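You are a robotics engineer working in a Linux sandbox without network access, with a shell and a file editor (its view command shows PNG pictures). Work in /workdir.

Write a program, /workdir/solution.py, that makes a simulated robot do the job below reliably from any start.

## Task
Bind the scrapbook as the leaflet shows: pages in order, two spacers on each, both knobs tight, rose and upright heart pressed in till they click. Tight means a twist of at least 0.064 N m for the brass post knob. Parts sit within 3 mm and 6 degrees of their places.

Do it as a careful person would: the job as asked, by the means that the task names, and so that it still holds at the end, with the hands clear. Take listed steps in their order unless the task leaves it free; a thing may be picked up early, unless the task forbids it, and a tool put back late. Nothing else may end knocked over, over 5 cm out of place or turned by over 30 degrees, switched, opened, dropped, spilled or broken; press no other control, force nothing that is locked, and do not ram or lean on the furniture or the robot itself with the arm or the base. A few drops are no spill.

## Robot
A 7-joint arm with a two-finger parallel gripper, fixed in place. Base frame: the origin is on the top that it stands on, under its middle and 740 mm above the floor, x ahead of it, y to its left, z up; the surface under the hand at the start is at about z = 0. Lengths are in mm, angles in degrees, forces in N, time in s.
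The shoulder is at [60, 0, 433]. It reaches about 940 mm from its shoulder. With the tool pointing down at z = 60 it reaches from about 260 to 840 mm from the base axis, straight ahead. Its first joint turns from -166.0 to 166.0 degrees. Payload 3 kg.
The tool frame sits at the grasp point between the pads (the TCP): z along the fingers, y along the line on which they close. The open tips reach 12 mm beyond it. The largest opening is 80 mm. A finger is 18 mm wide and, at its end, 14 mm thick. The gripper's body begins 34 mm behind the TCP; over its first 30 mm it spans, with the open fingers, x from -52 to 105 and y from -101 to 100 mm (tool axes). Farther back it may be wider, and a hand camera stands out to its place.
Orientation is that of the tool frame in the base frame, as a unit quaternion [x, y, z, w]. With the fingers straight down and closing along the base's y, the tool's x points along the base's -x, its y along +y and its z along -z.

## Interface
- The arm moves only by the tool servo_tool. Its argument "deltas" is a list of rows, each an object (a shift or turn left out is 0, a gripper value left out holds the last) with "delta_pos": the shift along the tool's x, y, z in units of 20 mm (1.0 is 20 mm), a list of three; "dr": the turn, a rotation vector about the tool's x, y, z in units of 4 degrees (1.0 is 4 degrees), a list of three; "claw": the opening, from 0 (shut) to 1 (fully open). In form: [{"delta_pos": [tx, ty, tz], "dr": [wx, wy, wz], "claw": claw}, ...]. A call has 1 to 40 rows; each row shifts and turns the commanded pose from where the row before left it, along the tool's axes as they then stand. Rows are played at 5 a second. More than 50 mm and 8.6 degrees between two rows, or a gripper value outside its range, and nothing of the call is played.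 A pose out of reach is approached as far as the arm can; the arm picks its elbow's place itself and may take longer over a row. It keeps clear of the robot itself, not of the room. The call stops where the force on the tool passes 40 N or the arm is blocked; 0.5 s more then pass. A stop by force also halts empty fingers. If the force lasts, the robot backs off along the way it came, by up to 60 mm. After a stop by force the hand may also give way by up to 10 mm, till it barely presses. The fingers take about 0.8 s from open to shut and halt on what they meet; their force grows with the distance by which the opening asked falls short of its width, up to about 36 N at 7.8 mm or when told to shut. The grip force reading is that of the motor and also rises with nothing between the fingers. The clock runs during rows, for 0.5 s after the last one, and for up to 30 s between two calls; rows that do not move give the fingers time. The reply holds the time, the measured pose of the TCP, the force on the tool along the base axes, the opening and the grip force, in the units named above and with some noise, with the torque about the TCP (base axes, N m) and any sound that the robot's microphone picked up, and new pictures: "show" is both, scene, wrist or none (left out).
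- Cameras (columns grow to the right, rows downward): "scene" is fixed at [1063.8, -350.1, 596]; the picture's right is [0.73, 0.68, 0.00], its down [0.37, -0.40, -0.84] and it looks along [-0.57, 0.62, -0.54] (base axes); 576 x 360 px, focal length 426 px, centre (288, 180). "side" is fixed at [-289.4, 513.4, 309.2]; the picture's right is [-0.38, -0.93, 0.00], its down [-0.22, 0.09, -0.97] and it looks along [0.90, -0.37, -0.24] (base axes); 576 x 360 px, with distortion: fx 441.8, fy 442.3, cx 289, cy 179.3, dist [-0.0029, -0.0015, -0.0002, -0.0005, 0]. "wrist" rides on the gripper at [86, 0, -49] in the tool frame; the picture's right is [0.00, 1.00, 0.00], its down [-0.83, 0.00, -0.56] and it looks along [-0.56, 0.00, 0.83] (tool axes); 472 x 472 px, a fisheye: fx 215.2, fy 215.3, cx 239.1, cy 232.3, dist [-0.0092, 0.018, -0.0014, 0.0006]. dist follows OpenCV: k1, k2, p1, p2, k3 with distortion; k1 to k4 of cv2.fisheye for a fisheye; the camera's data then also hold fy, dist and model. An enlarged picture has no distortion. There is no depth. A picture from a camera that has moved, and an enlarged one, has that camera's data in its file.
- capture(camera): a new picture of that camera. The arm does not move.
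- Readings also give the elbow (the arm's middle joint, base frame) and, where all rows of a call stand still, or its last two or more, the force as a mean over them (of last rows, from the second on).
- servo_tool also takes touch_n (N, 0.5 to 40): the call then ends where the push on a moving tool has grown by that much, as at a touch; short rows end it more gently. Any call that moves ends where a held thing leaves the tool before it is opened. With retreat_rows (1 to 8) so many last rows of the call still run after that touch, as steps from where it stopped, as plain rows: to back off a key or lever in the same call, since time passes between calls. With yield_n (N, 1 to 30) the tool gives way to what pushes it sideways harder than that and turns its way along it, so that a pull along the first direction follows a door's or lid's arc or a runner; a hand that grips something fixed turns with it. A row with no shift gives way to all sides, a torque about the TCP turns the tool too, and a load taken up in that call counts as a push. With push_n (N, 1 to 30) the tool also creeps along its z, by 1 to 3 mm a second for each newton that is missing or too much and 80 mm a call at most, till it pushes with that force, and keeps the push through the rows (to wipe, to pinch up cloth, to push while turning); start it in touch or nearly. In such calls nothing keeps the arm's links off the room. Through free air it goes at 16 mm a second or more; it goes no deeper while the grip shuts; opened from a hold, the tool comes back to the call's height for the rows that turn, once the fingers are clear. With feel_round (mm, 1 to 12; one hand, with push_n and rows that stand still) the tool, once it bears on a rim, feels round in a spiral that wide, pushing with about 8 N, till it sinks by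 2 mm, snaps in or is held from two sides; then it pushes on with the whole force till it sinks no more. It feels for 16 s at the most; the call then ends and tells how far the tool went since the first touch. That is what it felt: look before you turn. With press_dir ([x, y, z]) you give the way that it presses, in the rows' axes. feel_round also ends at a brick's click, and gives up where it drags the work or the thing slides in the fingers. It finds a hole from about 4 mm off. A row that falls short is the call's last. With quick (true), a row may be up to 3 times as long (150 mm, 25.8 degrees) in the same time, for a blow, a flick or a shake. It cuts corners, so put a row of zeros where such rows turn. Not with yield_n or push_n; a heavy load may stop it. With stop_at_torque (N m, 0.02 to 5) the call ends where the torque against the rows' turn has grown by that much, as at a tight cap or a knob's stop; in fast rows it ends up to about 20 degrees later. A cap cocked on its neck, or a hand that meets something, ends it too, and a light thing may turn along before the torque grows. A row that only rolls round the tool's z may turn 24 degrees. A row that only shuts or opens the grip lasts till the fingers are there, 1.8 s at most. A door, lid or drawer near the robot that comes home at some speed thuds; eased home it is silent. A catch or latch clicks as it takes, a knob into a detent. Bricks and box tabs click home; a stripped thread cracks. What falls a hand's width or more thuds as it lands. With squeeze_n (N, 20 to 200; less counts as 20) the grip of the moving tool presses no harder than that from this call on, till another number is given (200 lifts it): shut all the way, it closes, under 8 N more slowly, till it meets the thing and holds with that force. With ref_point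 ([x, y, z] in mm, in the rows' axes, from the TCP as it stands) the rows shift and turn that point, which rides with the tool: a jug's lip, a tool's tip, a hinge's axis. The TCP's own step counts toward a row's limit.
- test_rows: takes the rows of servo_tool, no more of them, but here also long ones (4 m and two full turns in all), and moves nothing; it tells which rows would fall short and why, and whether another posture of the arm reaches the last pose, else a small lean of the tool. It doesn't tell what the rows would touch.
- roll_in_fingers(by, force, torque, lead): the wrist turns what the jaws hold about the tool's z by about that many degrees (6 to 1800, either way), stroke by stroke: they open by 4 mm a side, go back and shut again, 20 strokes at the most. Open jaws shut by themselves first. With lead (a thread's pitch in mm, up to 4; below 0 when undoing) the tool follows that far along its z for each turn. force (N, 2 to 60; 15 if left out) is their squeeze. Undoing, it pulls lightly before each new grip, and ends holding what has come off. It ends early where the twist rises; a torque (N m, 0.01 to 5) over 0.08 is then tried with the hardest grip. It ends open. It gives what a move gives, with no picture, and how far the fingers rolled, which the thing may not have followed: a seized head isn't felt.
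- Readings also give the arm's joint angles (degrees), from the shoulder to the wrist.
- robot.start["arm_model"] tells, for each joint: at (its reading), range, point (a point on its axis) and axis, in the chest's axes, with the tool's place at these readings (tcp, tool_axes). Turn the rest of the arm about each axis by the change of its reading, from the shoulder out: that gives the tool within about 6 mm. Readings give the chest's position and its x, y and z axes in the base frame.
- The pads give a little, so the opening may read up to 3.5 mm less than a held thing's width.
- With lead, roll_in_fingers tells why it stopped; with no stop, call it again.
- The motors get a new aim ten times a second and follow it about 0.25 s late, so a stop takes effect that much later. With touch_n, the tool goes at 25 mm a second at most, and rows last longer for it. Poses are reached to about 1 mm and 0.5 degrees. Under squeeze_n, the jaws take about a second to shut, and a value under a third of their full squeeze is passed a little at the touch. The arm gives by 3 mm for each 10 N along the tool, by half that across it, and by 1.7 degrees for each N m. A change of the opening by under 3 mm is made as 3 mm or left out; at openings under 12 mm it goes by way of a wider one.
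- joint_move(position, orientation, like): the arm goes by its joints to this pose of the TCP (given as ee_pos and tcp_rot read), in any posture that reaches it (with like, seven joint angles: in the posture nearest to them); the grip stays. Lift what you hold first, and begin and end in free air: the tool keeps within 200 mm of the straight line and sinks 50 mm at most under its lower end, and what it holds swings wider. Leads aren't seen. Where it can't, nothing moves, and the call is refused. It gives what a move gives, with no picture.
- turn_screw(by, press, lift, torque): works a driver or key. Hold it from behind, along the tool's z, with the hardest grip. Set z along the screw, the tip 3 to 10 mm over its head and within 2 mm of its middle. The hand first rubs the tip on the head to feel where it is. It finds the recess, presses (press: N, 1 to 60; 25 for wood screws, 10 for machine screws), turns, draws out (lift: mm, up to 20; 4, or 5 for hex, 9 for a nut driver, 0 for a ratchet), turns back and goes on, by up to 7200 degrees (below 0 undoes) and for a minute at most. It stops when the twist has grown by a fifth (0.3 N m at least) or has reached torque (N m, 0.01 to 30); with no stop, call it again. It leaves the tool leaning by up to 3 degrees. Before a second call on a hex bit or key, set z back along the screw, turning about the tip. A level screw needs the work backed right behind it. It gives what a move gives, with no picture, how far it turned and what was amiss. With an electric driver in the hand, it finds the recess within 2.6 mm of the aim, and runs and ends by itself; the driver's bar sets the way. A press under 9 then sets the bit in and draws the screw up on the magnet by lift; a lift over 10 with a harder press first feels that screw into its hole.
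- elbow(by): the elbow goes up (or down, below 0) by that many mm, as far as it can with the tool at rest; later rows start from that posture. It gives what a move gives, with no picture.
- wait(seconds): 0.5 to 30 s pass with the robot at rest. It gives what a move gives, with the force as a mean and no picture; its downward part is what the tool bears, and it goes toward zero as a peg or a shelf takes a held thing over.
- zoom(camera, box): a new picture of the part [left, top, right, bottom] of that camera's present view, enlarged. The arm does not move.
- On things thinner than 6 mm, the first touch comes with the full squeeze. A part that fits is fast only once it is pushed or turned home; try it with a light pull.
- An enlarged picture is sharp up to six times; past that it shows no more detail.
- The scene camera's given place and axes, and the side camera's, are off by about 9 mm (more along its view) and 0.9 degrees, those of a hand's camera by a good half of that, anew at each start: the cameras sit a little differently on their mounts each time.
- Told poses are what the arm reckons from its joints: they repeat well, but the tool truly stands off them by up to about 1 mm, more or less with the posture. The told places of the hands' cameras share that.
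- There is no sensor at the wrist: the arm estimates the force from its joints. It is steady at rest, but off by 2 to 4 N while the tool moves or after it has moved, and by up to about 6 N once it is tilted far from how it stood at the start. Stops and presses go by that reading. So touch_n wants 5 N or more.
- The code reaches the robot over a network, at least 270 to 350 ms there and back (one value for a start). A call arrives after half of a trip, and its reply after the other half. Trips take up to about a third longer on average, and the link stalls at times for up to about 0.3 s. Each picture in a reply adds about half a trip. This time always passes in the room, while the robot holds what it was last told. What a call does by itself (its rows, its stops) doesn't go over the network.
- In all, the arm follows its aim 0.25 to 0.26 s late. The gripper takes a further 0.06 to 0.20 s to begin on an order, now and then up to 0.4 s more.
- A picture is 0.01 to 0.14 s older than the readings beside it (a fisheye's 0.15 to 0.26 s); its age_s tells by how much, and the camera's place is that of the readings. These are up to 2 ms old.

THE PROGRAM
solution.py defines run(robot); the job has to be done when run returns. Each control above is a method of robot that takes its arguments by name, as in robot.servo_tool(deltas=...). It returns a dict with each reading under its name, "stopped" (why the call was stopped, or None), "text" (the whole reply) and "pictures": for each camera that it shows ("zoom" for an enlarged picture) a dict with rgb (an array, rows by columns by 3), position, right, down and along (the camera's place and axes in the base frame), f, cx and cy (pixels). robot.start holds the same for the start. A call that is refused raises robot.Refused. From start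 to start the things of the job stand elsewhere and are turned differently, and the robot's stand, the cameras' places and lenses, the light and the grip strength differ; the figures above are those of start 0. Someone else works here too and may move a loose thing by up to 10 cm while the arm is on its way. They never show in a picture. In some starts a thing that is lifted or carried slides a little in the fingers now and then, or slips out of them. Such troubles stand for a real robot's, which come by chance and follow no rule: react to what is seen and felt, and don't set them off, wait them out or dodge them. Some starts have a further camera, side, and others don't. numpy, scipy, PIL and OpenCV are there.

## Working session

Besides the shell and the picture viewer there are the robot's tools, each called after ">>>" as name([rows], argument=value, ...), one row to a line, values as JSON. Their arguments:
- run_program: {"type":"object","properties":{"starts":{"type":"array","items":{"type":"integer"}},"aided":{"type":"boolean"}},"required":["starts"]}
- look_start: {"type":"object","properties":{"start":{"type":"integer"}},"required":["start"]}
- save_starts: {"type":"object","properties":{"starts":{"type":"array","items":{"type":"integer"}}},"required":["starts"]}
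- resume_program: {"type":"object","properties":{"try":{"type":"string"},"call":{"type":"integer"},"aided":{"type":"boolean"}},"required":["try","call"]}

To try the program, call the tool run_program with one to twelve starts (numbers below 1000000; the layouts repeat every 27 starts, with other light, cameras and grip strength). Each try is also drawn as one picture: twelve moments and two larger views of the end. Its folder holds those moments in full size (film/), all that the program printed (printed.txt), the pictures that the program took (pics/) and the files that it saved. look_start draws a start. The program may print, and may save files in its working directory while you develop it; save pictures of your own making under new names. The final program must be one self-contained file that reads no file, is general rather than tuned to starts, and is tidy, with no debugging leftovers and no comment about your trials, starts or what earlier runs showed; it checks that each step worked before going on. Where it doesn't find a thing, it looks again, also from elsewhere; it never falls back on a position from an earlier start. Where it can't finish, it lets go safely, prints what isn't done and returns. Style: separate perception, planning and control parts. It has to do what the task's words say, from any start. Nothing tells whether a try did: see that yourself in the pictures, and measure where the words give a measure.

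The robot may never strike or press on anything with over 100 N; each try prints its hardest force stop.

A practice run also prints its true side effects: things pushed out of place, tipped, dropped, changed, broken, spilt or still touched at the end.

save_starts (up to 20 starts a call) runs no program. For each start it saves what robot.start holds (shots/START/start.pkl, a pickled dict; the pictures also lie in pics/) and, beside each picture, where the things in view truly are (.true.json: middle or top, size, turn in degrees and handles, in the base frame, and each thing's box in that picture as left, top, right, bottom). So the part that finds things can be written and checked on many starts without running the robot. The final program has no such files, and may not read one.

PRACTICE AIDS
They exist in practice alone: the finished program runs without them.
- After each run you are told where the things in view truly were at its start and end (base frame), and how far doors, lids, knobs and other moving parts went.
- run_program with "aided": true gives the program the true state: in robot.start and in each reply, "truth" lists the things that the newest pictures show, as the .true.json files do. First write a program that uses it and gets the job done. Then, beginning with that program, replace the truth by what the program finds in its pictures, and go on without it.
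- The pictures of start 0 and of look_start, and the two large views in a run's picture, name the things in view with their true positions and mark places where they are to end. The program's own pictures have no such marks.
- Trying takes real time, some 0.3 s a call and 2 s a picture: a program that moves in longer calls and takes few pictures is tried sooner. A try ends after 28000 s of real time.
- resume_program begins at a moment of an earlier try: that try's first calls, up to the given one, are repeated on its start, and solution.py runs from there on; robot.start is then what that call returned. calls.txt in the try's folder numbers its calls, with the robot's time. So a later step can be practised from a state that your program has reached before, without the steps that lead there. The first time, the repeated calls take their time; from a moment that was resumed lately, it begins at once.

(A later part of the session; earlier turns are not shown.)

```bash
cd /workdir; cat src/h_job.py
```

```text
# ======================================================================================
# The job
# ======================================================================================

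MOST_TRIES = 16
KNOB_TORQUE = 0.14
PRESS_FORCES = {HEART: (12, 17, 22, 27, 32), ROSE: (10, 14, 18, 22)}


class Worker:
    """Looks about, and picks up, carries and puts down parts."""

    def __init__(self, robot):
        self.arm = Arm(robot)
        self.scene = self.room = None
        self.held = self.hold = None  # the kind of part in the fingers, and the hand's pose on it
        self.surveys = self.setbacks = 0
        self.adrift = None  # the kind of a part that may have come to lie on the book or on a sheet
        self.lost_at = None  # about where that happened

    def update_room(self):
        self.room = Room(self.scene)

    def moving_points(self, opening=None):
        widths = (self.arm.width, self.arm.width if opening is None else opening)
        points = hand_points(4 * int(min(widths) // 4), 4 * int(max(widths) // 4 + 1))
        return points if self.held is None else np.vstack([points, carried_points(self.held, self.hold)])

    def run_along(self, poses, opening=None):
        if not self.arm.follow(poses, opening):
            raise Trouble(self.arm.reading['stopped'] or 'a move fell short')

    def travel(self, goals, opening=None):
        """Goes to the first of some poses that the arm can get to."""
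        goals = list(itertools.islice(goals, 6))
        for unwound in (False, True):
            for goal in goals:
                poses = route(self.room, self.arm.aim, goal, self.moving_points(opening))
                if self.arm.reaches(poses):
                    return self.run_along(poses, opening)
            if goals and not unwound:
                self.unwind()
        raise Trouble('a place is out of reach')

    def unwind(self):
        """Takes the arm to an easy posture, high over the table."""
        around = bearing(self.scene.book[:3, 3] - SHOULDER)
        easy = pose(hand_axes(around + 230), SHOULDER + spin(UP, around) @ (440, 0, -130))
        self.arm.lift(max(10, easy[2, 3] - self.arm.aim[2, 3]))
        arrived = self.arm.follow(swing(self.arm.aim, easy))
        if self.arm.reading['stopped']:
            raise Trouble(self.arm.reading['stopped'])
        if not arrived or self.held is None:
            self.arm.jump(easy)

    def look(self, point, radius, slant, distance, heading=None, pitch=0, unlike=None, opening=None):
        """Goes where the camera sees a point and takes a picture; an enlarged one, given a radius."""
        heading = heading_of(self.arm.aim) if heading is None else heading
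        self.travel(viewpoints(self.room, point, slant, distance, heading, pitch, unlike), opening)
        return self.arm.capture() if radius is None else self.arm.zoom(point, radius)

    def find_board(self):
        """Searches the table for the book from high up, with the hand drawn in from any walls."""
        start = bearing(self.arm.aim[:3, 3] - SHOULDER)
        for turn in (0, 45, -45, 90, 20, -20, 135, 65):
            around = np.clip(start - np.copysign(1, start) * turn, -130, 130)
            high = pose(hand_axes(around + 180, 15), SHOULDER + spin(UP, around) @ (340, 0, 17))
            try:
                self.arm.lift(max(5, 360 - self.arm.aim[2, 3]))
                if self.arm.reaches(swing(self.arm.aim, high)):
                    self.run_along(swing(self.arm.aim, high), FULL_OPENING)
                else:
                    self.arm.jump(high)
                book = find_book(self.arm.capture())
                if book is not None:
                    book, score = sharpen_book(book, self.arm.zoom(apply(book, (48, 0, 0)), 170))
                    if score > 0.45 and self.measure_book(book):
                        return
            except SETBACKS as setback:
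                print(f'looking for the book: {setback}')
        raise Trouble('the book was not found')

    def measure_book(self, book):
        """Views the book from all round, to learn just where it is and how the camera is mounted."""
        self.scene, views = Scene(book), []
        self.update_room()
        around = bearing(book[:3, 3] - SHOULDER)
        for twist, slant, pitch, distance in ((130, 20, 0, 190), (180, 8, 0, 170), (225, 30, 25, 190),
                                              (270, 34, 0, 200), (320, 15, 0, 170)):
            views.append(self.look(apply(book, (44, 0, 10)), 88, slant, distance, around + twist, pitch))
            if len(views) == 1:
                book, _ = sharpen_book(book, views[0])
                drop = MAT_TOP - book[2, 3]
                book = level_pose(book[:3, 3] + drop * UP, yaw(book))
                self.arm.mount.error = self.arm.mount.error @ pose(at=drop * views[0].camera[2, :3])
            book = calibrate(self.arm.mount, BOOK_SHAPE, book, views, (7, 5, 4, 3, 2, 1.5))
        book = calibrate(self.arm.mount, BOOK_SHAPE, book, views, (1.5, 1, 1, 0.7, 0.7))
        self.scene = Scene(level_pose(book[:3, 3], yaw(book)))
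        self.update_room()
        return min(agreement(BOOK_SHAPE, book, [view]) for view in views) > 0.4

    def survey(self):
        """Looks over the whole board for the loose parts; each time from other places than the last."""
        book, near = self.scene.book, self.surveys % 2
        self.surveys += 1
        places = ([(-260, 120), (-200, -90), (40, -90), (40, 140), (330, 120), (300, -90)] if near
                  else [(-210, 40), (40, 40), (290, 40)])
        points = [apply(book, (x, y, 0)) for x, y in places]
        here, views = self.arm.aim[:3, 3], []
        if level_distance(points[-1], here) < level_distance(points[0], here):
            points.reverse()
        for point in points:
            radius = level_distance(point, SHOULDER)
            point[:2] = (SHOULDER + (point - SHOULDER) * np.clip(radius, 360, 700) / radius)[:2]
            views.append(self.look(point, None, 22, 260 if near else 320, yaw(book) - 90, 15,
                                   opening=FULL_OPENING))
        self.scene.take_stock(views)
        self.update_room()

    def room_without(self, thing):
        self.scene.loose.remove(thing)
        room = Room(self.scene)
        self.scene.loose.append(thing)
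        return room

    def look_twice(self, point, large, heading=None, pitch=0):
        """Close views of a small or a large thing, one from above and one at a slant."""
        radius, slant, distance = (80, 33, 158) if large else (52, 40, 134)
        above = self.look(point, None if large else radius + 6, 4, distance + 10, heading, max(pitch, 0),
                          opening=FULL_OPENING)
        return [above, self.look(point, radius, slant, distance, None, pitch, above.eye)]

    def examine(self, thing, seat):
        """Looks at a part closely; gives the parts that are really there."""
        kind, point = thing.kind, thing.middle
        heading, pitch = heading_of(self.arm.aim), 0
        if not thing.rough:
            pick = next(plan_picks(self.room_without(thing), thing, seat, self.arm.aim), None)
            if pick is not None:
                heading, pitch = heading_of(pick.grasp), round(pitch_of(pick.grasp))
        heading += (0, 0, 45, -45, 100, -100)[self.setbacks % 6]  # another light may show more
        self.scene.identify(thing, self.look_twice(point, kind.sheet, heading, pitch))
        self.update_room()
        found = [other for other in self.scene.loose if level_distance(other.middle, point) < 30]
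        if not found and (not thing.rough or thing.strength > 1.7):
            raise Trouble(f'a {kind.name} is not where it was')
        return sorted(found, key=lambda other: level_distance(other.middle, point))

    def find(self, kind, seat):
        """A part of a kind, known closely; one on top of others first."""
        def urgency(thing):
            return thing.middle[2] > MAT_TOP + 5.5 and not thing.rough, thing.strength or 1.9

        for _ in range(8):
            likely = [thing for thing in self.scene.loose if thing.tries == 0 and
                      (thing.kind is kind or thing.rough and thing.kind.cue == kind.cue)]
            if not likely:
                break
            for thing in self.examine(max(likely, key=urgency), seat):
                if thing.kind is kind and not thing.rough and thing.tries == 0:
                    return thing
        self.adrift = kind
        raise Trouble(f'no {kind.name} was found')

    def search_piles(self, kind):
        """Looks for a small part that may have fallen on the book, or on a sheet that is still loose."""
        scene = self.scene
        for base in [scene.top_sheet] + [thing for thing in scene.loose if thing.kind.sheet]:
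            views, start = [], heading_of(self.arm.aim)
            for turn in (0, 100, -100):
                last = views[-1].eye if views else None
                views.append(self.look(apply(base.place, (48, 0, 4)), 80, 33, 158, start + turn,
                                       unlike=last, opening=FULL_OPENING))
            if base in scene.loose:
                base.place = fit(base.kind.shape, base.place, views, (6, 4, 3, *FINE))
            if scene.search_sheet(base, kind, views):
                break

    def search_round(self, kind):
        """Looks from all sides for a sheet that may lean on something: where it was lost, and the book."""
        points = [self.lost_at, apply(self.scene.book, (48, 0, 0))]
        for point in points[:1 + (level_distance(*points) > 70)]:
            point, first = np.array([*point[:2], 45]), bearing(point - SHOULDER) + 10 * (self.surveys % 3)
            views = [self.look(point, 170, 28, 240, first + twist, opening=FULL_OPENING)
                     for twist in (100, 180, 260, 340)]
            place = find_fallen_sheet(kind, point, views)
            if place is not None:
                return self.scene.loose.append(Thing(kind, place))

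    def fetch(self, kind, seat):
        """Takes a part in a sure hold and tells so, or else moves it to where that is easier."""
        thing = self.find(kind, seat)
        room = self.room_without(thing)
        pick = self.choose_pick(room, thing, seat)
        awkward = kind.sheet and tilt(thing.place) < 18 and (pick is None or pick.cost > 7)
        if awkward and self.drag(room, thing):
            self.survey()
            return False
        if pick is None:
            thing.tries += 1
            raise Trouble(f'no way was found to take the {kind.name}')
        self.pick_up(room, thing, pick)
        if pick.hold.makeshift:
            self.put_down()
        return not pick.hold.makeshift

    def choose_pick(self, room, thing, seat):
        """The best way to pick a part up that the arm can go through with, or None."""
        start = self.arm.aim
        for pick in plan_picks(room, thing, seat, start):
            over, there = raised(pick.grasp, 50), raised(pick.drop, 50)
            onward = [pick.grasp, over, *swing(over, there)[::2], there, pick.drop]
            if self.arm.reaches([*swing(start, over)[::2], over, *onward]):
                return pick
        return None

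    def drag(self, room, thing):
        """Draws a sheet into easier reach with the shut fingers; tells whether there was a way."""
        for hand, way in plan_drags(room, thing, self.arm.aim):
            hover = hover_over(self.room, hand, hand_points(0, 0), 40)
            if self.arm.reaches([*swing(self.arm.aim, hover), hand, shifted(hand, way)]):
                self.travel([hover], 0)
                self.arm.lower(raised(hand, -18), 6, slow=26, pace=2)
                pressing = raised(self.arm.aim, -2.5)
                self.arm.follow([pressing, *line(pressing, shifted(pressing, way), 6, 4)])
                self.arm.lift(30)
                return True
        return False

    def pick_up(self, room, thing, pick):
        """Takes a part, after a last look from right above it."""
        kind = thing.kind
        opening = min(FULL_OPENING, pick.hold.width + 2 * FINGER_GAP)
        hover = hover_over(self.room, pick.grasp, hand_points(pick.hold.width, opening), 40)
        grasp, just_seen = pick.grasp, within(hover, self.arm.aim, 30, 10)
        self.travel([hover], opening)
        if not just_seen:
            views = [self.arm.zoom(thing.middle, 80 if kind.sheet else 35)]
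            place = fit(kind.shape, thing.place, views, FINE, springs((1, 1, 0.1), 0.3), thing.place)
            if agreement(kind.shape, place, views) < 0.25:
                raise Trouble(f'the {kind.name} is not where it was')
            grasp, thing.place = place @ np.linalg.inv(thing.place) @ grasp, place
        self.close_on(kind, grasp, pick.hold.width, pick.hold.makeshift)
        self.scene.loose.remove(thing)
        self.room, self.held, self.hold = room, kind, centred(kind, thing.place, self.arm.hand)
        if kind.sheet:
            self.ease_on_posts(thing.place)
        top = hover_over(room, self.arm.aim, self.moving_points(), 25)
        if not self.arm.lift(top[2, 3] - self.arm.aim[2, 3]):
            raise Trouble(f'the {kind.name} was not lifted')
        if not pick.hold.makeshift or self.arm.width < 5:
            self.check_hold()

    def ease_on_posts(self, place):
        """Turns a held sheet level if it hangs on a post, where it would jam and lift the book."""
        hole = self.scene.threaded_hole(place)
        if hole is not None:
            hanging, level = pose(at=hole), pose(turn_between(place[:3, 2], UP), hole)
            grip = np.linalg.inv(hanging) @ self.arm.aim
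            self.run_along([step @ grip for step in line(hanging, level, 5, 2, turn=0)])

    def close_on(self, kind, grasp, width, makeshift=False):
        """Goes down over a part and shuts the fingers on it."""
        way = unit(UP - grasp[2, 1] * grasp[:3, 1]) if kind.sheet else UP  # along the sides that it grips
        above = shifted(grasp, (12 if kind is not ROSE else 18) * way)
        if not (self.arm.reach(above, 0.6) and self.arm.reach(grasp, 1.0, slow=20)):
            raise Trouble(f'the fingers met something on their way to the {kind.name}')
        self.arm.set_opening(0, squeeze_n=20 if makeshift else kind.squeeze)
        if not (5 if makeshift else width - 6) < self.arm.width < width + 3:
            self.arm.set_opening(width + 2 * FINGER_GAP)
            raise Trouble(f'the fingers did not close on the {kind.name}')

    def check_hold(self):
        """Sees how the held part sits in the fingers now."""
        if self.arm.width < 5:
            raise Trouble(f'the {self.held.name} has slipped out')
        middle = apply(self.arm.hand @ np.linalg.inv(self.hold), self.held.middle)
        view = self.arm.zoom(middle, 70 if self.held.sheet else self.held.radius + 14)
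        hold, score = measure_hold(self.held, self.hold, view)
        if score < 0.45:
            raise Trouble(f'the {self.held.name} is not seen well in the fingers')
        change, self.hold = apart(hold, self.hold), hold
        return change

    def let_go(self):
        """Opens the fingers a little and draws them up."""
        self.arm.set_opening(min(FULL_OPENING, self.arm.width + 2 * FINGER_GAP + 2))
        self.held = None
        self.arm.lift(25)

    def put_down(self):
        """Lays the held part on a free spot, the usual way up as far as the hand can turn it."""
        kind, hold = self.held, self.hold
        rests = varied(rest_stances(self.room, kind, hold, self.arm.aim), lambda rest: rest[1:])
        for _, rest in itertools.islice(rests, 20):
            hover = hover_over(self.room, rest, self.moving_points(), 20)
            if self.arm.reaches([*swing(self.arm.aim, hover), rest]):
                self.travel([hover])
                self.arm.lower(rest, 6, slow=15)
                place = self.arm.hand @ np.linalg.inv(hold)
                self.let_go()
                self.scene.loose.append(Thing(kind, place, None if kind.sheet else 3.0))
                return self.update_room()
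        raise Trouble(f'there is no free spot for the {kind.name}')

    def recover(self):
        """Frees the hand and takes stock anew."""
        self.arm.lift(30)
        slipped = self.held is not None and self.arm.width < 5
        if slipped or self.adrift is None:
            self.lost_at = self.arm.hand[:3, 3]
        if slipped:
            self.adrift, self.held = self.held, None
        if self.held is not None:
            self.put_down()
        self.survey()
        if self.adrift in SMALL_PARTS:
            self.search_piles(self.adrift)
        elif self.adrift in SHEETS and all(thing.kind is not self.adrift for thing in self.scene.loose):
            self.search_round(self.adrift)
        self.update_room()


class Binder(Worker):
    """Does the leaflet's steps, and sees that each is done before it goes on."""

    def __init__(self, robot):
        super().__init__(robot)
        self.step, self.misses = None, 0
        self.delivered = False  # the step's part was let go on its post or in its socket
        self.fast = False  # it was felt to go tight, or heard to click

    @property
    def seat(self):
        return self.scene.seat(self.step)

    def do(self, step):
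        self.step, self.misses, self.setbacks = step, 0, 0
        self.adrift, self.lost_at = None, apply(self.seat, step.kind.middle)
        self.delivered = self.fast = upset = False
        for _ in range(MOST_TRIES):
            try:
                if upset:
                    self.recover()
                    self.check_stack()
                elif not self.surveys:
                    self.survey()
                if self.advance(self.delivered or upset and self.adrift is not None):
                    return
                upset = False
            except SETBACKS as setback:
                print(f'{step.name}: {setback}')
                self.setbacks, upset = self.setbacks + 1, True
        raise Trouble('too many tries')

    def advance(self, may_be_there):
        """Does what the step needs next; tells whether the step was seen to be done."""
        kind = self.step.kind
        place = self.inspect() if may_be_there else None
        if place is None and self.delivered:
            self.delivered = False
            raise Trouble(f'the {kind.name} is not seen in its place')
        if place is None:
            self.deliver()
            return False
        self.scene.forget_near(apply(place, kind.middle))
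        self.update_room()
        if is_home(kind, place, self.seat) and (self.fast or kind.sheet or kind is SPACER):
            self.scene.built.append(Thing(kind, place if kind is ROSE else self.seat))
            self.update_room()
            return True
        self.drive_home(Thing(kind, place))
        return False

    def deliver(self):
        """Fetches a part and puts it on the book, or else puts it down to take it in a better way."""
        kind = self.step.kind
        if kind in CHARMS and not self.delivered:
            self.scene.sight_cover(self.look_twice(self.scene.top_sheet.middle, True), 1.5)
        if not self.fetch(kind, self.seat):
            return
        self.delivered = self.fast = self.arm.clicked = False
        misses = self.misses
        while self.misses < misses + 3 and (drop := self.hover_over_seat()) is not None:
            if (self.thread if kind.sheet else self.insert)(drop):
                self.delivered, self.fast = True, kind in CHARMS and self.arm.clicked
                self.adrift, self.lost_at = kind, self.arm.hand[:3, 3]
                return self.tighten() if kind is KNOB else self.let_go()
            self.misses += 1
            self.arm.lift(max(5, self.entry(drop)[2, 3] + 8 - self.arm.aim[2, 3]))
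        self.put_down()
        if self.misses > misses:
            self.check_stack()

    def check_stack(self):
        """Measures the posts anew; if the back cover has left its jig, carries it back by a post."""
        scene, book = self.scene, self.scene.book
        for _ in range(0 if self.step.kind in CHARMS or scene.book_is_covered() else 3):
            place = scene.sight_stack(self.look_twice(apply(scene.top_sheet.place, (36, 0, 20)), True))
            if place is None or within(place, book, 0.7, 1.0):
                return
            if tilt(place) < 1.5 and place[2, 3] < book[2, 3] + 2:
                scene.move_book(level_pose((*place[:2, 3], book[2, 3]), yaw(place)))
                return self.update_room()
            holds = [pose(hand_axes(turn), (0, y, POST_TOP - 3))
                     for turn in (90, 270) for _, y in POST_SIDES]
            hold = min(holds, key=lambda one: strain(book @ one))
            self.travel([raised(place @ hold, 40)], 24)
            self.close_on(BACK_COVER, place @ hold, 8)
            self.run_along(line(self.arm.aim, raised(book @ hold, 8), 2, 1))
            self.arm.lower(book @ hold, 6, pace=1.5)
            self.let_go()

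    def entry(self, drop):
        """The hand's pose at which the held part is about to meet its post or socket."""
        seated = drop @ np.linalg.inv(self.hold)
        mouth = self.seat[2, 3] if self.held in CHARMS else self.scene.book[2, 3] + POST_TOP
        return raised(drop, mouth - apply(seated, self.held.points)[:, 2].min())

    def hover_over_seat(self):
        """Brings the held part over its seat; gives the pose to lower it to, if there is one."""
        looked = False
        for _ in range(4):
            for _, drop in seat_stances(self.room, self.held, self.hold, self.seat, self.arm.aim)[:6]:
                hover = hover_over(self.room, self.entry(drop), self.moving_points(), 8)
                if self.arm.reaches([*swing(self.arm.aim, hover), drop]):
                    break
            else:
                return None
            if looked and within(hover, self.arm.aim, 12, 12):
                return drop
            self.travel([hover])
            if self.held in CHARMS:
                self.scene.sight_cover([self.arm.zoom(self.scene.top_sheet.middle, 70)], 0.4)
            self.check_hold()
            looked = True
        return None

    def approach(self, drop):
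        """Goes to just above where the held part meets its post or socket; gives that meeting pose."""
        entry = self.entry(drop)
        if not self.arm.reach(raised(entry, 3)):
            raise Trouble(f'the {self.held.name} met something on its way to the book')
        return entry

    def thread(self, drop):
        """Lowers the held sheet on to the posts; tells whether it went down.

        Later attempts aim a little long or short, where the camera is least sure.
        """
        drop = shifted(drop, (0, 0, 1, -1)[self.misses % 4] * spin(UP, heading_of(drop))[:, 0])
        entry = self.approach(drop)
        self.arm.lower(raised(entry, -8), 8, slow=12, pace=2)
        shift, swing_angle = self.check_hold()
        if shift > 2.5 or swing_angle > 2 or self.arm.hand[2, 3] > entry[2, 3] - 6:
            return False
        self.arm.lower(raised(drop, -0.5), 10, slow=5, pace=2)
        return self.arm.hand[2, 3] < drop[2, 3] + 4.5

    def insert(self, drop):
        """Lowers a small part on to its post, or its pin into the socket; tells whether it went in.

        Later attempts feel round for the way.
        """
        kind, entry = self.held, self.approach(drop)
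        way = entry[2, 3] - drop[2, 3]
        if kind in CHARMS:
            drop = raised(entry, -min(5.0, way))
        enough = entry[2, 3] - {SPACER: 6.0, KNOB: 0.6}.get(kind, min(2.6, way - 0.8))
        self.arm.lower(drop, 5 if kind in CHARMS else 6, slow=60, pace=2.5 if kind is SPACER else 1.3)
        if self.misses > 0 and self.arm.hand[2, 3] > enough:
            self.arm.push(8, feel_round=3)
            if kind not in CHARMS:
                self.arm.lower(raised(self.arm.aim, drop[2, 3] - self.arm.aim[2, 3]), 6, slow=60)
        return self.arm.hand[2, 3] < enough

    def tighten(self):
        """Screws the knob between the fingers down till it is tight."""
        self.held = None
        self.fast = any(self.arm.roll(1800, KNOB_TORQUE) for _ in range(5))
        self.arm.lift(25)

    def inspect(self):
        """Looks for the step's part at its seat; gives its pose there, or None."""
        kind, middle = self.step.kind, apply(self.seat, self.step.kind.middle)
        if kind in CHARMS:
            views = self.look_twice(middle, False)
            place, _ = find_on_seat(kind, self.seat, views)
            return place if is_there(kind, place, views) else None
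        radius, distance = (80, 150) if kind.sheet else (kind.radius + 16, 128)
        for turn, pitch in ((0, round(pitch_of(self.arm.aim))), (70, 0), (-140, 15)):
            view = self.look(middle, radius, 38, distance, heading_of(self.arm.aim) + turn, pitch)
            place, score = find_on_seat(kind, self.seat, [view])
            if score > (0.41 if kind is SPACER else 0.6):
                if not kind.sheet or sheet_by_colour(place, [view]) is kind:
                    return place
        return None

    def drive_home(self, thing):
        """Sees to a part that is on its post or in its socket, but not yet as it should be."""
        kind, askew = thing.kind, wrap(yaw(self.seat) - yaw(thing.place))
        self.delivered = True
        if kind is KNOB:
            self.straddle(thing, 6)
            if self.fast:  # it went tight before it was down, so it starts afresh
                self.arm.roll(-900, 2 * KNOB_TORQUE)
            self.tighten()
        elif kind is HEART and abs(askew) > 3:
            self.straddle(thing, 10)
            self.arm.set_opening(0, squeeze_n=kind.squeeze)
            about = pose(at=thing.place[:3, 3])
            straight = about @ pose(spin(UP, askew)) @ np.linalg.inv(about) @ self.arm.aim
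            self.arm.follow(line(self.arm.aim, straight, 5, 2))
            self.arm.settle(straight)
            self.let_go()
        elif kind in CHARMS:
            self.press(thing)
        else:
            self.scene.loose.append(thing)
            self.update_room()
            self.delivered = False

    def straddle(self, thing, depth):
        """Brings the open fingers straight down on both sides of a part on the book."""
        turns = range(0, 360, 15) if thing.kind.round else thing.kind.headings[:2]
        middle = thing.middle if thing.kind is HEART else thing.place[:3, 3]
        hands = [pose(hand_axes(yaw(thing.place) + turn), middle + depth * UP) for turn in turns]
        self.travel((raised(hand, 30) for _, hand in stances(self.room, hands, 25, self.arm.aim)), 34)
        if not self.arm.reach(raised(self.arm.aim, -30), slow=16):
            raise Trouble(f'the fingers met something on their way to the {thing.kind.name}')

    def press(self, thing):
        """Presses the heart or the rose into its socket with the shut fingers, till it clicks."""
        top = apply(thing.place, (0, 0, thing.kind.points[:, 2].max()))
        hands = [pose(hand_axes(yaw(self.seat) + turn), top + TIP * UP) for turn in range(0, 360, 15)]
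        self.travel((raised(hand, 25) for _, hand in stances(self.room, hands, 0, self.arm.aim)), 0)
        self.arm.lower(raised(self.arm.aim, -32), 5, slow=12, pace=1.2)
        for force in PRESS_FORCES[thing.kind]:
            if not self.arm.clicked:
                self.arm.push(force)
        self.fast = self.arm.clicked
        self.arm.lift(25)

    def withdraw(self):
        """Puts down whatever is in the fingers and takes the hand clear."""
        self.arm.lift(30)
        if self.held is not None and self.arm.width > 5:
            try:
                self.put_down()
            except SETBACKS:
                self.arm.lower(raised(self.arm.aim, -self.arm.aim[2, 3]), 6, slow=0)
                self.let_go()
        self.arm.lift(max(10, 220 - self.arm.aim[2, 3]))


def run(robot):
    binder, steps = Binder(robot), leaflet_steps()
    try:
        binder.find_board()
        while steps:
            binder.do(steps[0])
            steps.pop(0)
        print('The scrapbook is bound.')
    except Trouble as trouble:
        print(f'Stopped: {trouble}. Not done: {", ".join(step.name for step in steps)}.')
    try:
        binder.withdraw()
    except SETBACKS as setback:
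        print(f'The hand could not be taken clear: {setback}.')
```

```bash
cd /workdir; cat src/e_find.py
```

```text
def match_patches(plan, patches, count, barred=None, core=None, hue_weight=3.0):
    """The level poses at which coloured patches fit a plan best, best first, with their scores.

    The core, if any, is a part of the drawing that has to fit by itself as well.
    """
    middle = patches[0][0].mean(0)
    half = int(np.linalg.norm(patches[0][0] - middle, axis=1).max() / plan.step) + 1
    emphasis = np.float32([1, hue_weight, hue_weight])
    picture = cv2.copyMakeBorder(plan.tones * emphasis, *[half] * 4, cv2.BORDER_REPLICATE)
    picture -= picture.mean((0, 1))
    picture += np.random.default_rng(0).normal(0, 0.03, picture.shape).astype(np.float32)

    def draw(polygons, turn):
        drawing = np.zeros((2 * half + 1, 2 * half + 1, 3), np.float32)
        for corners, value in polygons:
            cells = ((corners - middle) @ spin(UP, turn).T)[:, :2] / plan.step + half
            cv2.fillConvexPoly(drawing, np.int32(8 * cells), np.float64(value).tolist(), shift=3)
        return drawing

    zones = [[corners for corners, _ in patches]] + ([] if core is None else [[core]])
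    found = []
    for turn in range(0, 360, 12):
        drawing = draw([(corners, tones(colour) * emphasis) for corners, colour in patches], turn)
        masks = [draw([(corners, (1, 1, 1)) for corners in zone], turn) for zone in zones]
        scores = np.mean([np.nan_to_num(cv2.matchTemplate(picture, drawing, cv2.TM_CCOEFF_NORMED,
                                                          mask=mask)) for mask in masks], axis=0)
        scores[~plan.seen if barred is None else barred | ~plan.seen] = -1
        row, column = np.unravel_index(np.argmax(scores), scores.shape)
        centred = level_pose(plan.point(column, row), yaw(plan.frame) + turn)
        found.append((float(scores[row, column]), centred @ pose(at=-middle)))
    return sorted(found, key=lambda match: -match[0])[:count]


def best_fit(shape, starts, views, reaches, stiffness=LOOSE, tied=False):
    """The best of the fits from several starting poses, and its agreement with the views."""
    places = [fit(shape, start, views, reaches, stiffness, start if tied else None) for start in starts]
    return max(((place, agreement(shape, place, views)) for place in places), key=lambda one: one[1])


def find_book(view):
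    """The book's rough pose in a wide view from high up, or None."""
    outward = level_pose((*SHOULDER[:2], MAT_TOP + 4), bearing(view.eye - SHOULDER))
    plan = Plan([view], outward, (50, 850), (-700, 700), 5)
    score, place = match_patches(plan, BOOK_PATCHES, 1, core=AROUND_JIG)[0]
    return raised(place, -4) if score > 0.4 else None


def sharpen_book(book, view):
    """The book's pose in a nearer view, given a rough one, and its agreement with the view."""
    plan = Plan([view], raised(book, 6), (-130, 230), (-160, 160), 2.5)
    matches = match_patches(plan, [(AROUND_JIG, BROWN), *BOOK_PATCHES[2:]], 4)
    return best_fit(BOOK_SHAPE, [raised(place, -6) for _, place in matches], [view],
                    (7, 6, 5, 4, 3, 2, 2), springs((20, 20, 15), (1, 1, 15)), tied=True)


def find_leaflet(book, views, last_seen):
    """The leaflet stands behind the mat; this finds just where."""
    starts = [book @ level_pose((48 + x, y, -MAT_TOP), turn)
              for x in (-16, 0, 16) for y in range(194, 270, 8) for turn in (-5, 0, 5)]
    place, score = best_fit(LEAFLET_SHAPE, [last_seen, *starts], views, (10, 6, 4, 2),
                            springs((20, 20, 0.1), (0.1, 0.1, 3)), tied=True)
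    return place if score > 0.5 else last_seen


def nearest_views(views, point, count):
    seeing = [view for view in views if view.sees(point[None])[0]]
    return sorted(seeing, key=lambda view: view.pixel_size(point))[:count]


def sheet_by_colour(place, views):
    """Which sheet lies at a pose, told by the colour of its face beside that of its spine.

    Shade makes a colour warmer, and bright light makes it paler.
    """
    def hue(tone):
        return tone[1:] + tone[0] * np.array([0.22, 0.15])

    def strip(x0, x1):
        points = apply(place, lattice(x0, x1, -40, 40, PAGE_THICK, 4))
        seen = [view.tones_at(points[None])[0][view.sees(points)] for view in views]
        return np.median(np.vstack([np.zeros((1, 3)), *seen]), axis=0)

    shift = hue((strip(20, 31) + strip(90, 104)) / 2 - strip(-8, 12))
    return min(SHEETS, key=lambda kind: np.linalg.norm(
        shift - 0.6 * hue(tones(kind.patches[0][1]) - tones(BEIGE))))


def find_sheet(kind, plan, views, barred, last_seen):
    """The pose of a page or of the cover, first by its colours and then by its edges, or None."""
    best, best_score = None, 0.4
    if kind is FRONT_COVER:  # it has no colour of its own, but is lighter than all that it lies on
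        framed = [(rectangle(*JIG, 0), BROWN), *kind.patches]
        matches = match_patches(plan, framed, 5, barred, hue_weight=0.5)
    else:
        matches = match_patches(plan, kind.patches, 5, barred)
    guesses = [[raised(start, -4), raised(start, -12)] for likeness, start in matches if likeness > 0.4]
    for starts in guesses + [[place] for place in last_seen]:
        near = nearest_views(views, apply(starts[0], kind.middle), 2)
        place, score = best_fit(kind.shape, starts, near, (8, 6, 5, 4, 3, 2, 2), springs(8, 3))
        if score > best_score and sheet_by_colour(place, near) is kind:
            best, best_score = place, score
    return best


@functools.cache
def swatches(kind):
    """Points on and round a sheet, about its middle, and the pattern of the tones there."""
    points, colours = [], []
    for x, y in itertools.product((-24, 2, 26, 48, 60, 72, 96, 124), (-58, -38, -18, 0, 18, 38, 58)):
        under = [colour for corners, colour in kind.patches
                 if cv2.pointPolygonTest(np.float32(corners[:, :2]), (x, y), False) > 0]
        on_block = BLOCK[0] < x < BLOCK[1] and BLOCK[2] < y < BLOCK[3]
        points.append((x - kind.middle[0], y, BLOCK_THICK * (on_block - 0.5)))
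        colours.append(under[-1] if under else BROWN)
    pattern = tones(colours) - tones(colours).mean(0)
    return np.array(points), pattern


def sheet_likeness(kind, axes, middles, views):
    """How well a sheet's colours fit the views, for one way of lying and many places of its middle."""
    points, pattern = swatches(kind)
    emphasis = np.float32([1, 0.5, 0.5] if kind is FRONT_COVER else [1, 3, 3])
    pattern = unit((pattern * emphasis).ravel())
    total, weights = np.zeros(len(middles)), 0.3
    for view in views:
        weight = np.maximum(unit(view.eye - middles) @ axes[:, 2] - 0.2, 0)
        if weight.any():
            seen = view.tones_at(middles[:, None] + points @ axes.T, 1.5) * emphasis
            seen = (seen - seen.mean(1, keepdims=True)).reshape(len(middles), -1)
            total += weight * (seen @ pattern) / np.sqrt(np.sum(seen ** 2, axis=1) + 0.5)
            weights += weight
    return total / weights


def best_lie(kind, options, views):
    """For each option of axes and places of the middle, the likeness and the pose that fit best."""
    found = []
    for axes, middles in options:
        scores = sheet_likeness(kind, axes, middles, views)
        found.append((scores.max(), pose(axes, middles[scores.argmax()] - axes @ kind.middle)))
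    return sorted(found, key=lambda one: -one[0])


def facing_views(kind, place, views):
    return [view for view in views if angle(view.eye - apply(place, kind.middle), place[:3, 2]) < 66]


def find_fallen_sheet(kind, point, views):
    """The pose of a sheet that lies or leans anyhow near a point, or None."""
    tips = [np.eye(3)] + [spin(axis, lean) for lean, count in ((22, 6), (44, 10), (64, 12))
                          for axis in ring(1, 0, count)]
    lies = [tip @ spin(UP, turn) for tip in tips for turn in range(0, 360, 20)]
    spots = np.vstack([point * [1, 1, 0] + lattice(-112, 112, -112, 112, z, 16) for z in range(14, 100, 17)])
    options = [(axes, spots[spots[:, 2] > -((kind.points - kind.middle) @ axes[2]).min() - 9])
               for axes in lies]
    nudges = np.array(list(itertools.product((-6, 0, 6), repeat=3)))
    places = []
    for _, place in best_lie(kind, options, views)[:12]:
        for size in (1, 1, 0.5):
            axes, middle = place[:3, :3], apply(place, kind.middle)
            options = [(spin(nudge, size) @ axes, middle + size * nudges) for nudge in nudges]
            place = best_lie(kind, options, views)[0][1]
        near = facing_views(kind, place, views)
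        places.append(fit(kind.shape, place, near, (8, 6, 4, 3, *FINE), springs(10, 10)))
    places.sort(key=lambda place: -support(kind.shape, place, facing_views(kind, place, views))[0])
    return next((place for place in places if is_sheet(kind, place, views)), None)


def is_sheet(kind, place, views):
    """Whether the views that face it show this very sheet at a pose."""
    views = facing_views(kind, place, views)
    scores = sorted(agreement(kind.shape, place, [view]) for view in views)
    return bool(views) and np.mean(scores[-2:]) > 0.6 and sheet_by_colour(place, views) is kind


Cue = namedtuple('Cue', 'blend radius threshold height')
CUES = {'red': Cue((0, 0, 1), 15, 0.3, 18), 'yellow': Cue((0, 1, 0), 9, 0.15, 10),
        'light': Cue((1, 1 / 3, 2 / 3), 8, 0.15, 6)}


def spot_small_parts(plan, eye, solids, stands):
    """Cue, place and strength of each small blob that stands out from the mat or the table."""
    spots = []
    hidden = plan.shadow(solids, eye, 2.5) | ~plan.seen
    behind_stands = plan.shadow(stands, eye, 1.5)
    for cue, (blend, radius, threshold, _) in CUES.items():
        tone = plan.tones @ np.float32(blend)
        free = np.float32(~hidden & ~behind_stands if cue == 'light' else ~hidden)
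        total, share = (cv2.GaussianBlur(layer, (0, 0), 14 / plan.step) for layer in (tone * free, free))
        tone = np.where(free, tone, total / (share + 1e-6)).astype(np.float32)
        tone = cv2.GaussianBlur(tone, (0, 0), 1 / plan.step)
        tone = cv2.morphologyEx(tone, cv2.MORPH_CLOSE, disc(6 / plan.step))  # fills holes and dark seams
        rise = cv2.morphologyEx(tone, cv2.MORPH_TOPHAT, disc(1.7 * radius / plan.step)) * free
        kernel = np.float32(disc(radius / plan.step))
        strength = cv2.filter2D(np.minimum(rise, 3 * threshold), -1, kernel / kernel.sum())
        strength = cv2.GaussianBlur(strength, (0, 0), 2 / plan.step) / threshold
        peaks = (strength > 1) & (strength == cv2.dilate(strength, disc(1.2 * radius / plan.step)))
        for row, column in np.argwhere(peaks):
            point = plan.point(column, row)
            inner, outer = (np.percentile(tone[plan.around(point, share * radius)], 70)
                            for share in (0.7, 1.7))
            new = all(np.linalg.norm(point - other) > CUES[name].radius + 3 for name, other, _ in spots)
            if new and inner - outer > 0.4 * threshold:
                spots.append((cue, point, float(strength[row, column])))
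    return spots


def spot_by_parallax(views, frame, extent, solids):
    """Places on a printed, flat face where the views differ, so that something stands up from it."""
    x0, x1, y0, y1 = extent
    plans = [Plan([view], frame, (x0 + 1, x1 - 1), (y0 + 1, y1 - 1), 0.7) for view in views]
    frees = [plan.seen & ~plan.shadow(solids, view.eye, 2) for plan, view in zip(plans, views)]
    total, pairs = 0, 0
    for a, b in itertools.combinations(range(len(views)), 2):
        free = np.float32(frees[a] & frees[b])
        change = (plans[a].tones - plans[b].tones) * free[..., None]
        share = cv2.GaussianBlur(free, (0, 0), 12)[..., None] + 1e-6
        sheen = cv2.GaussianBlur(change, (0, 0), 12) / share
        total += cv2.morphologyEx(np.linalg.norm(change - sheen, axis=2) * free, cv2.MORPH_OPEN, disc(1))
        pairs += free
    strength = cv2.GaussianBlur(np.minimum(total / np.maximum(pairs, 1), 0.4), (0, 0), 7)
    peaks = np.argwhere((strength > 0.17) & (strength == cv2.dilate(strength, disc(12))))
    peaks = sorted(peaks, key=lambda peak: -strength[tuple(peak)])
    return [plans[0].point(column, row) for row, column in peaks[:4]]


def resting_poses(kind, leans, eye, point, floors):
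    """Ways in which a small part could lie on one of the floors, behind a spot seen from the eye."""
    for lean, towards in leans:
        tipped = spin(spin(UP, towards) @ Y, lean)
        for turn, floor in itertools.product(range(0, 360, 30), floors):
            axes = spin(UP, turn) @ tipped
            middle = at_height(point, eye, floor - ((kind.points - kind.middle) @ axes[2]).min())
            if kind in (SPACER, KNOB) and lean % 180 == 0:  # turning changes nothing: try beside it
                middle = middle + turn / 60 * spin(UP, 4.6 * turn)[:, 0]
            yield pose(axes, middle - axes @ kind.middle)


FINE = (2, 1.5, 1, 1, 0.6, 0.6)
AT_REST = springs((10, 10, 0.1), (0.1, 0.1, 40))


def recognise(kinds, views, point, floors):
    """Which of the kinds lies at a spot of the first view, and how.

    Resting by itself is likelier than leaning, and nothing sinks into the floor.
    """
    results = []
    for kind, resting in itertools.product(kinds, (True, False)):
        leans, stiffness = (kind.rests, AT_REST) if resting else (kind.rests + kind.leans, LOOSE)
        places = [fit(kind.shape, start, views, (4, 3, 2), stiffness)
                  for start in resting_poses(kind, leans, views[0].eye, point, floors)]
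        places.sort(key=lambda place: -agreement(kind.shape, place, views, 1.0))
        for place in places[:6]:
            place = fit(kind.shape, place, views, FINE, stiffness)
            sunk = max(0, min(floors) - 1 - apply(place, kind.points)[:, 2].min())
            results.append((agreement(kind.shape, place, views) + (resting - sunk) / 10, kind, place))
    return max(results, key=lambda result: result[0])[1:]


def recognise_near(kinds, views, point, floors, thorough):
    """The part that lies at a spot, or None; a thorough search also starts beside the spot."""
    for start in [point, *(point + ring(5, 0, 5) if thorough else ())]:
        kind, place = recognise(kinds, views, start, floors)
        if is_there(kind, place, views):
            return Thing(kind, place)
    return None


def measure_hold(kind, expected, view):
    """The hand's pose in the frame of the part that it holds, and how well the view agrees.

    One view tells little about depth, so a part is taken to have kept its place across the
    fingers unless the view clearly says otherwise.
    """
    def merit(place):
        hits, count = support(kind.shape, place, [view])
        return hits - 0.3 * count

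    place, axes = view.hand @ np.linalg.inv(expected), view.hand[:3, :3]
    kept, free = springs((0.3, 1, 2), (4, 6, 4), axes), springs((3, 1, 3), (4, 8, 4), axes)
    best = fit(kind.shape, place, [view], (2.5, *FINE), free if kind.sheet else kept, place)
    slips = [np.zeros(6)]
    if agreement(kind.shape, best, [view]) < 0.68:
        slips += [np.r_[axes @ (x, 0, z), axes[:, 1] * np.radians(swing)]
                  for x in (-4, 0, 4) for z in (-3, 0, 3, 6) for swing in (-24, -12, -4, 4, 12, 24)]
    about = pose(at=kind.middle)
    starts = [moved(place @ about, slip) @ np.linalg.inv(about) for slip in slips]
    other = max((fit(kind.shape, start, [view], (3, *FINE), free, start) for start in starts), key=merit)
    sideways = np.linalg.norm(np.cross(other[:3, 3] - place[:3, 3], unit(view.eye - place[:3, 3])))
    telling = sideways > 0.9 or apart(other, place)[1] > 5 or len(slips) > 1
    best = other if telling and merit(other) > merit(best) + 0.15 * abs(merit(best)) + 2 else best
    return np.linalg.inv(best) @ view.hand, agreement(kind.shape, best, [view])


class Thing:
    """A part. One with a strength was only spotted from afar, and may be of a like kind."""

    def __init__(self, kind, place, strength=None):
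        self.kind, self.place, self.strength = kind, place, strength
        self.rough, self.tries = strength is not None, 0

    @property
    def middle(self):
        return apply(self.place, self.kind.middle)

    @property
    def solids(self):
        if self.rough:
            radius = self.kind.radius + 2
            return [self.middle + lathe((radius, -radius), (radius, 0.5 * radius), (4, radius))]
        return [apply(self.place, solid) for solid in self.kind.solids]


class Scene:
    """Where the book, the leaflet and the loose parts are, and what is on the book already."""

    def __init__(self, book):
        self.book, self.loose, self.built = book, [], [Thing(BACK_COVER, book)]
        self.leaflet = book @ pose(at=(48, MAT[3], -MAT_TOP))

    def on_board(self, *solids):
        return [apply(self.book, solid) for solid in solids]

    def stands(self):
        return self.on_board(*(apply(stand, STAND_BODY) for stand in STANDS))

    def large_solids(self):
        """All that stands on the mat or the table and is no small loose part."""
        face = apply(self.leaflet, LEAFLET_FACE)
        things = self.built + [thing for thing in self.loose if thing.kind.sheet]
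        return [*self.on_board(slab(JIG, 0, 6.2), *POSTS, BEYOND_BOARD),
                np.vstack([face, face * [1, 1, 0]]), ROBOT_STAND,
                *(solid for thing in things for solid in thing.solids)]

    def solids(self):
        small = [solid for thing in self.loose if not thing.kind.sheet for solid in thing.solids]
        return [*self.on_board(slab(MAT, -MAT_TOP, 0), BEHIND_LEAFLET), *self.large_solids(),
                *self.stands(), *small]

    def floors(self, point, around):
        """The heights of what a part near a point may rest on: mat, table, or the hole of a stand."""
        x, y, _ = apply(np.linalg.inv(self.book), point)
        inside = min(x - MAT[0], MAT[1] - x, y - MAT[2], MAT[3] - y)
        near_stand = any(level_distance((x, y), stand[:2, 3]) < around for stand in STANDS)
        levels = ((0, inside >= -around), (-MAT_TOP, inside < around), (6, near_stand))
        return [self.book[2, 3] + level for level, possible in levels if possible]

    def spots(self, view, plan):
        """Rough things for the small parts that a view shows on a plan."""
        things = []
        for cue, point, strength in spot_small_parts(plan, view.eye, self.large_solids(), self.stands()):
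            kind = next(kind for kind in SMALL_PARTS if kind.cue == cue)
            middle = at_height(point, view.eye, self.floors(point, 0)[0] + CUES[cue].height)
            things.append(Thing(kind, pose(at=middle - kind.middle), strength))
        return things

    def take_stock(self, views):
        """Finds the leaflet and the loose parts in wide views."""
        self.leaflet = find_leaflet(self.book, views, self.leaflet)
        frame = raised(self.book, 4)
        plan = Plan(views, frame, *AREA, 3.5)
        earlier, self.loose = self.loose, []
        for kind in SHEETS:
            if all(thing.kind is not kind for thing in self.built):
                barred = plan.shadow(self.large_solids(), frame[:3, 3] + 1e5 * UP, 10)
                place = find_sheet(kind, plan, views, barred,
                                   [thing.place for thing in earlier if thing.kind is kind])
                self.loose += [] if place is None else [Thing(kind, place)]
        self.spot_all(views)

    def spot_all(self, views):
        """Adds the small parts that wide views show, each as the nearest view has it."""
        spotted = [(view.pixel_size(thing.middle), view, thing) for view in views
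                   for thing in self.spots(view, Plan([view], raised(self.book, 4), *AREA, 1.5))]
        for _, view, thing in sorted(spotted, key=lambda one: one[0]):
            new = all(level_distance(thing.middle, other.middle) > 13 for other in self.loose)
            trusted = nearest_views(views, thing.middle, 2 if thing.strength > 1.5 else 1)
            self.loose += [thing] if new and view in trusted else []

    def identify(self, thing, views):
        """Works out from close views just how a part lies, and any small ones right next to it."""
        if thing.kind.sheet:
            starts = [raised(thing.place, rise) for rise in (0, -5, 5)]
            starts.append(thing.place @ level_pose(thing.kind.middle * [2, 0, 0], 180))  # end for end
            place, _ = best_fit(thing.kind.shape, starts, facing_views(thing.kind, thing.place, views),
                                (6, 4, 3, *FINE))
            self.loose.remove(thing)
            if is_sheet(thing.kind, place, views):
                self.loose.append(Thing(thing.kind, place))
            return
        if not thing.rough:
            place = fit(thing.kind.shape, thing.place, views, FINE, AT_REST)
            if is_there(thing.kind, place, views):
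                thing.place = place
                return
        near = [other for other in self.loose if level_distance(other.middle, thing.middle) < 40]
        self.loose = [other for other in self.loose if other.kind.sheet or other not in near]
        plan = Plan(views[:1], pose(at=thing.middle), (-70, 70), (-70, 70), 1)
        for spot in sorted(self.spots(views[0], plan), key=lambda one: -one.strength):
            off = level_distance(spot.middle, thing.middle)
            if off < 46 and self.is_new(spot):
                kinds = [kind for kind in SMALL_PARTS if kind.cue == spot.kind.cue]
                found = recognise_near(kinds, views, spot.middle, self.floors(spot.middle, 10), off < 15)
                spot.tries = int(off < 15) + thing.tries
                if found is None and spot.strength > 1.3 or found is not None and self.is_new(found):
                    self.loose.append(found or spot)

    def forget_near(self, point):
        self.loose = [thing for thing in self.loose if np.linalg.norm(thing.middle - point) > 7]

    def is_new(self, thing):
        return all(np.linalg.norm(thing.middle - other.middle) > 10
                   for other in self.loose + self.built if not other.kind.sheet)

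    def search_sheet(self, base, kind, views):
        """Adds to the loose parts those of a kind that lie on a sheet; tells whether there are any."""
        block, count = base.kind.solids[0], len(self.loose)
        faces = [raised(base.place, level) for level in (block[:, 2].min(), block[:, 2].max())]
        standing = self.on_board(*POSTS) + [solid for thing in self.built if not thing.kind.sheet
                                            for solid in thing.solids if solid[0, 2] > base.place[2, 3]]
        if kind is SPACER:
            points = (spot_by_parallax(views, faces[0], PAGE, [*standing, apply(base.place, block)])
                      + spot_by_parallax(views, faces[1], BLOCK, standing))
        else:
            plans = [(Plan([view], faces[1], (-25, 120), (-58, 58), 1), view.eye) for view in views[:2]]
            points = [point for plan, eye in plans
                      for cue, point, _ in spot_small_parts(plan, eye, standing, []) if cue == kind.cue]
        for point in points:
            over = apply(np.linalg.inv(base.place), point) * [1, 1, 0]
            if self.is_new(Thing(kind, pose(at=point))):
                floors = [apply(face, over)[2] for face in faces]
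                found = recognise_near([kind], views, point + 4 * UP, floors, True)
                self.loose += [found] if found is not None and self.is_new(found) else []
        return len(self.loose) > count

    @property
    def top_sheet(self):
        return [thing for thing in self.built if thing.kind.sheet][-1]

    def seat(self, step):
        """Where a step's part belongs; the sockets are wherever the cover has come to lie."""
        if step.kind in CHARMS:
            return self.top_sheet.place @ pose(at=(*SOCKETS[step.name], COVER_THICK + BLOCK_THICK))
        return self.book @ step.seat

    def threaded_hole(self, place):
        """The middle of a sheet's hole through which a post runs, or None."""
        spots = [(0, y, 0) for _, y in POST_SIDES]
        for hole, post in itertools.product(apply(place, spots), apply(self.book, spots)):
            if level_distance(hole, post) < 4 and hole[2] < post[2] + POST_TOP:
                return hole
        return None

    def book_is_covered(self):
        middle = apply(self.book, (48, 0, 0))
        return any(thing.kind.sheet and thing.middle[2] > MAT_TOP + 12
                   and level_distance(thing.middle, middle) < 130 for thing in self.loose)

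    def sight_stack(self, views):
        """The pose of the back cover with all that is on it, in the jig or out of it, or None."""
        top = self.top_sheet
        marks = turned(top.kind.shape.marks, np.linalg.inv(self.book) @ top.place)
        lowest = min(marks[:, 2].max() + 2, POST_TOP - 7)
        posts = [np.maximum(post, (-99, -99, lowest)) for post in POSTS]
        starts = [self.book] + [self.book @ pose(at=point) for point in ring(7, 4, 8)]
        place, score = best_fit(Shape([marks], posts, GOLDEN, 1.5), starts, views, (8, 6, 4, 3, *FINE))
        posts = Shape([], posts, GOLDEN, 1.5)
        place = fit(posts, place, views, FINE, springs((1, 1, 0.1), (0.1, 0.1, 1)), place)
        return place if score > 0.45 and agreement(posts, place, views) > 0.35 else None

    def move_book(self, place):
        for thing in self.built:
            thing.place = place @ np.linalg.inv(self.book) @ thing.place
        self.book = place

    def sight_cover(self, views, play):
        """Measures how the cover lies on the posts, given about how far it may be off."""
        cover = self.top_sheet
        stiffness = springs((play, play, 0.3), (0.2, 0.2, play))
        place = fit(COVER_SHAPE, cover.place, views, (2.5, *FINE), stiffness, cover.place)
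        if agreement(COVER_SHAPE, place, views) > 0.45:
            cover.place = level_pose(place[:3, 3], yaw(place))


def is_there(kind, place, views):
    """Whether the views bear out a part at a pose: all of them together, and each by itself."""
    scores = [agreement(kind.shape, place, [view]) for view in views]
    return np.mean(scores) > 0.45 and min(scores) > 0.3


def centred(kind, place, hand):
    """The hand's pose in a part's frame, once the fingers have drawn the part into their middle."""
    hold = np.linalg.inv(place) @ hand
    across = (kind.solids[0] - hold[:3, 3]) @ hold[:3, 1]
    return shifted(hold, hold[:3, 1] * (across.min() + across.max()) / 2)


def find_on_seat(kind, seat, views):
    """The pose of a part that should be in its seat or just over it, and how well the views agree."""
    rises = {KNOB: (0, 3, 6), HEART: (0, 2), ROSE: (0, 2)}.get(kind, (0,))
    turns = {HEART: range(-24, 25, 12), ROSE: range(0, 360, 15)}.get(kind, (0,))
    starts = [seat @ level_pose((0, 0, rise), turn) for rise in rises for turn in turns]
    play = {KNOB: 0.3, ROSE: 1.0}.get(kind, 0.6)
    stiffness = springs(2, 3) if kind.sheet else springs((play, play, 3), (7 * play, 7 * play, 10))
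    return best_fit(kind.shape, starts, views, (3, *FINE), stiffness, tied=True)


def is_home(kind, place, seat):
    """Whether a part sits in its seat, with something to spare."""
    turn = 0 if kind.round else abs(wrap(yaw(place) - yaw(seat)))
    shift, lean = (3.0, 9.0) if kind in CHARMS else (2.5, 5.0)  # a click tells more than the looks
    return apart(place, seat)[0] < shift and tilt(place) < lean and turn < 4
```

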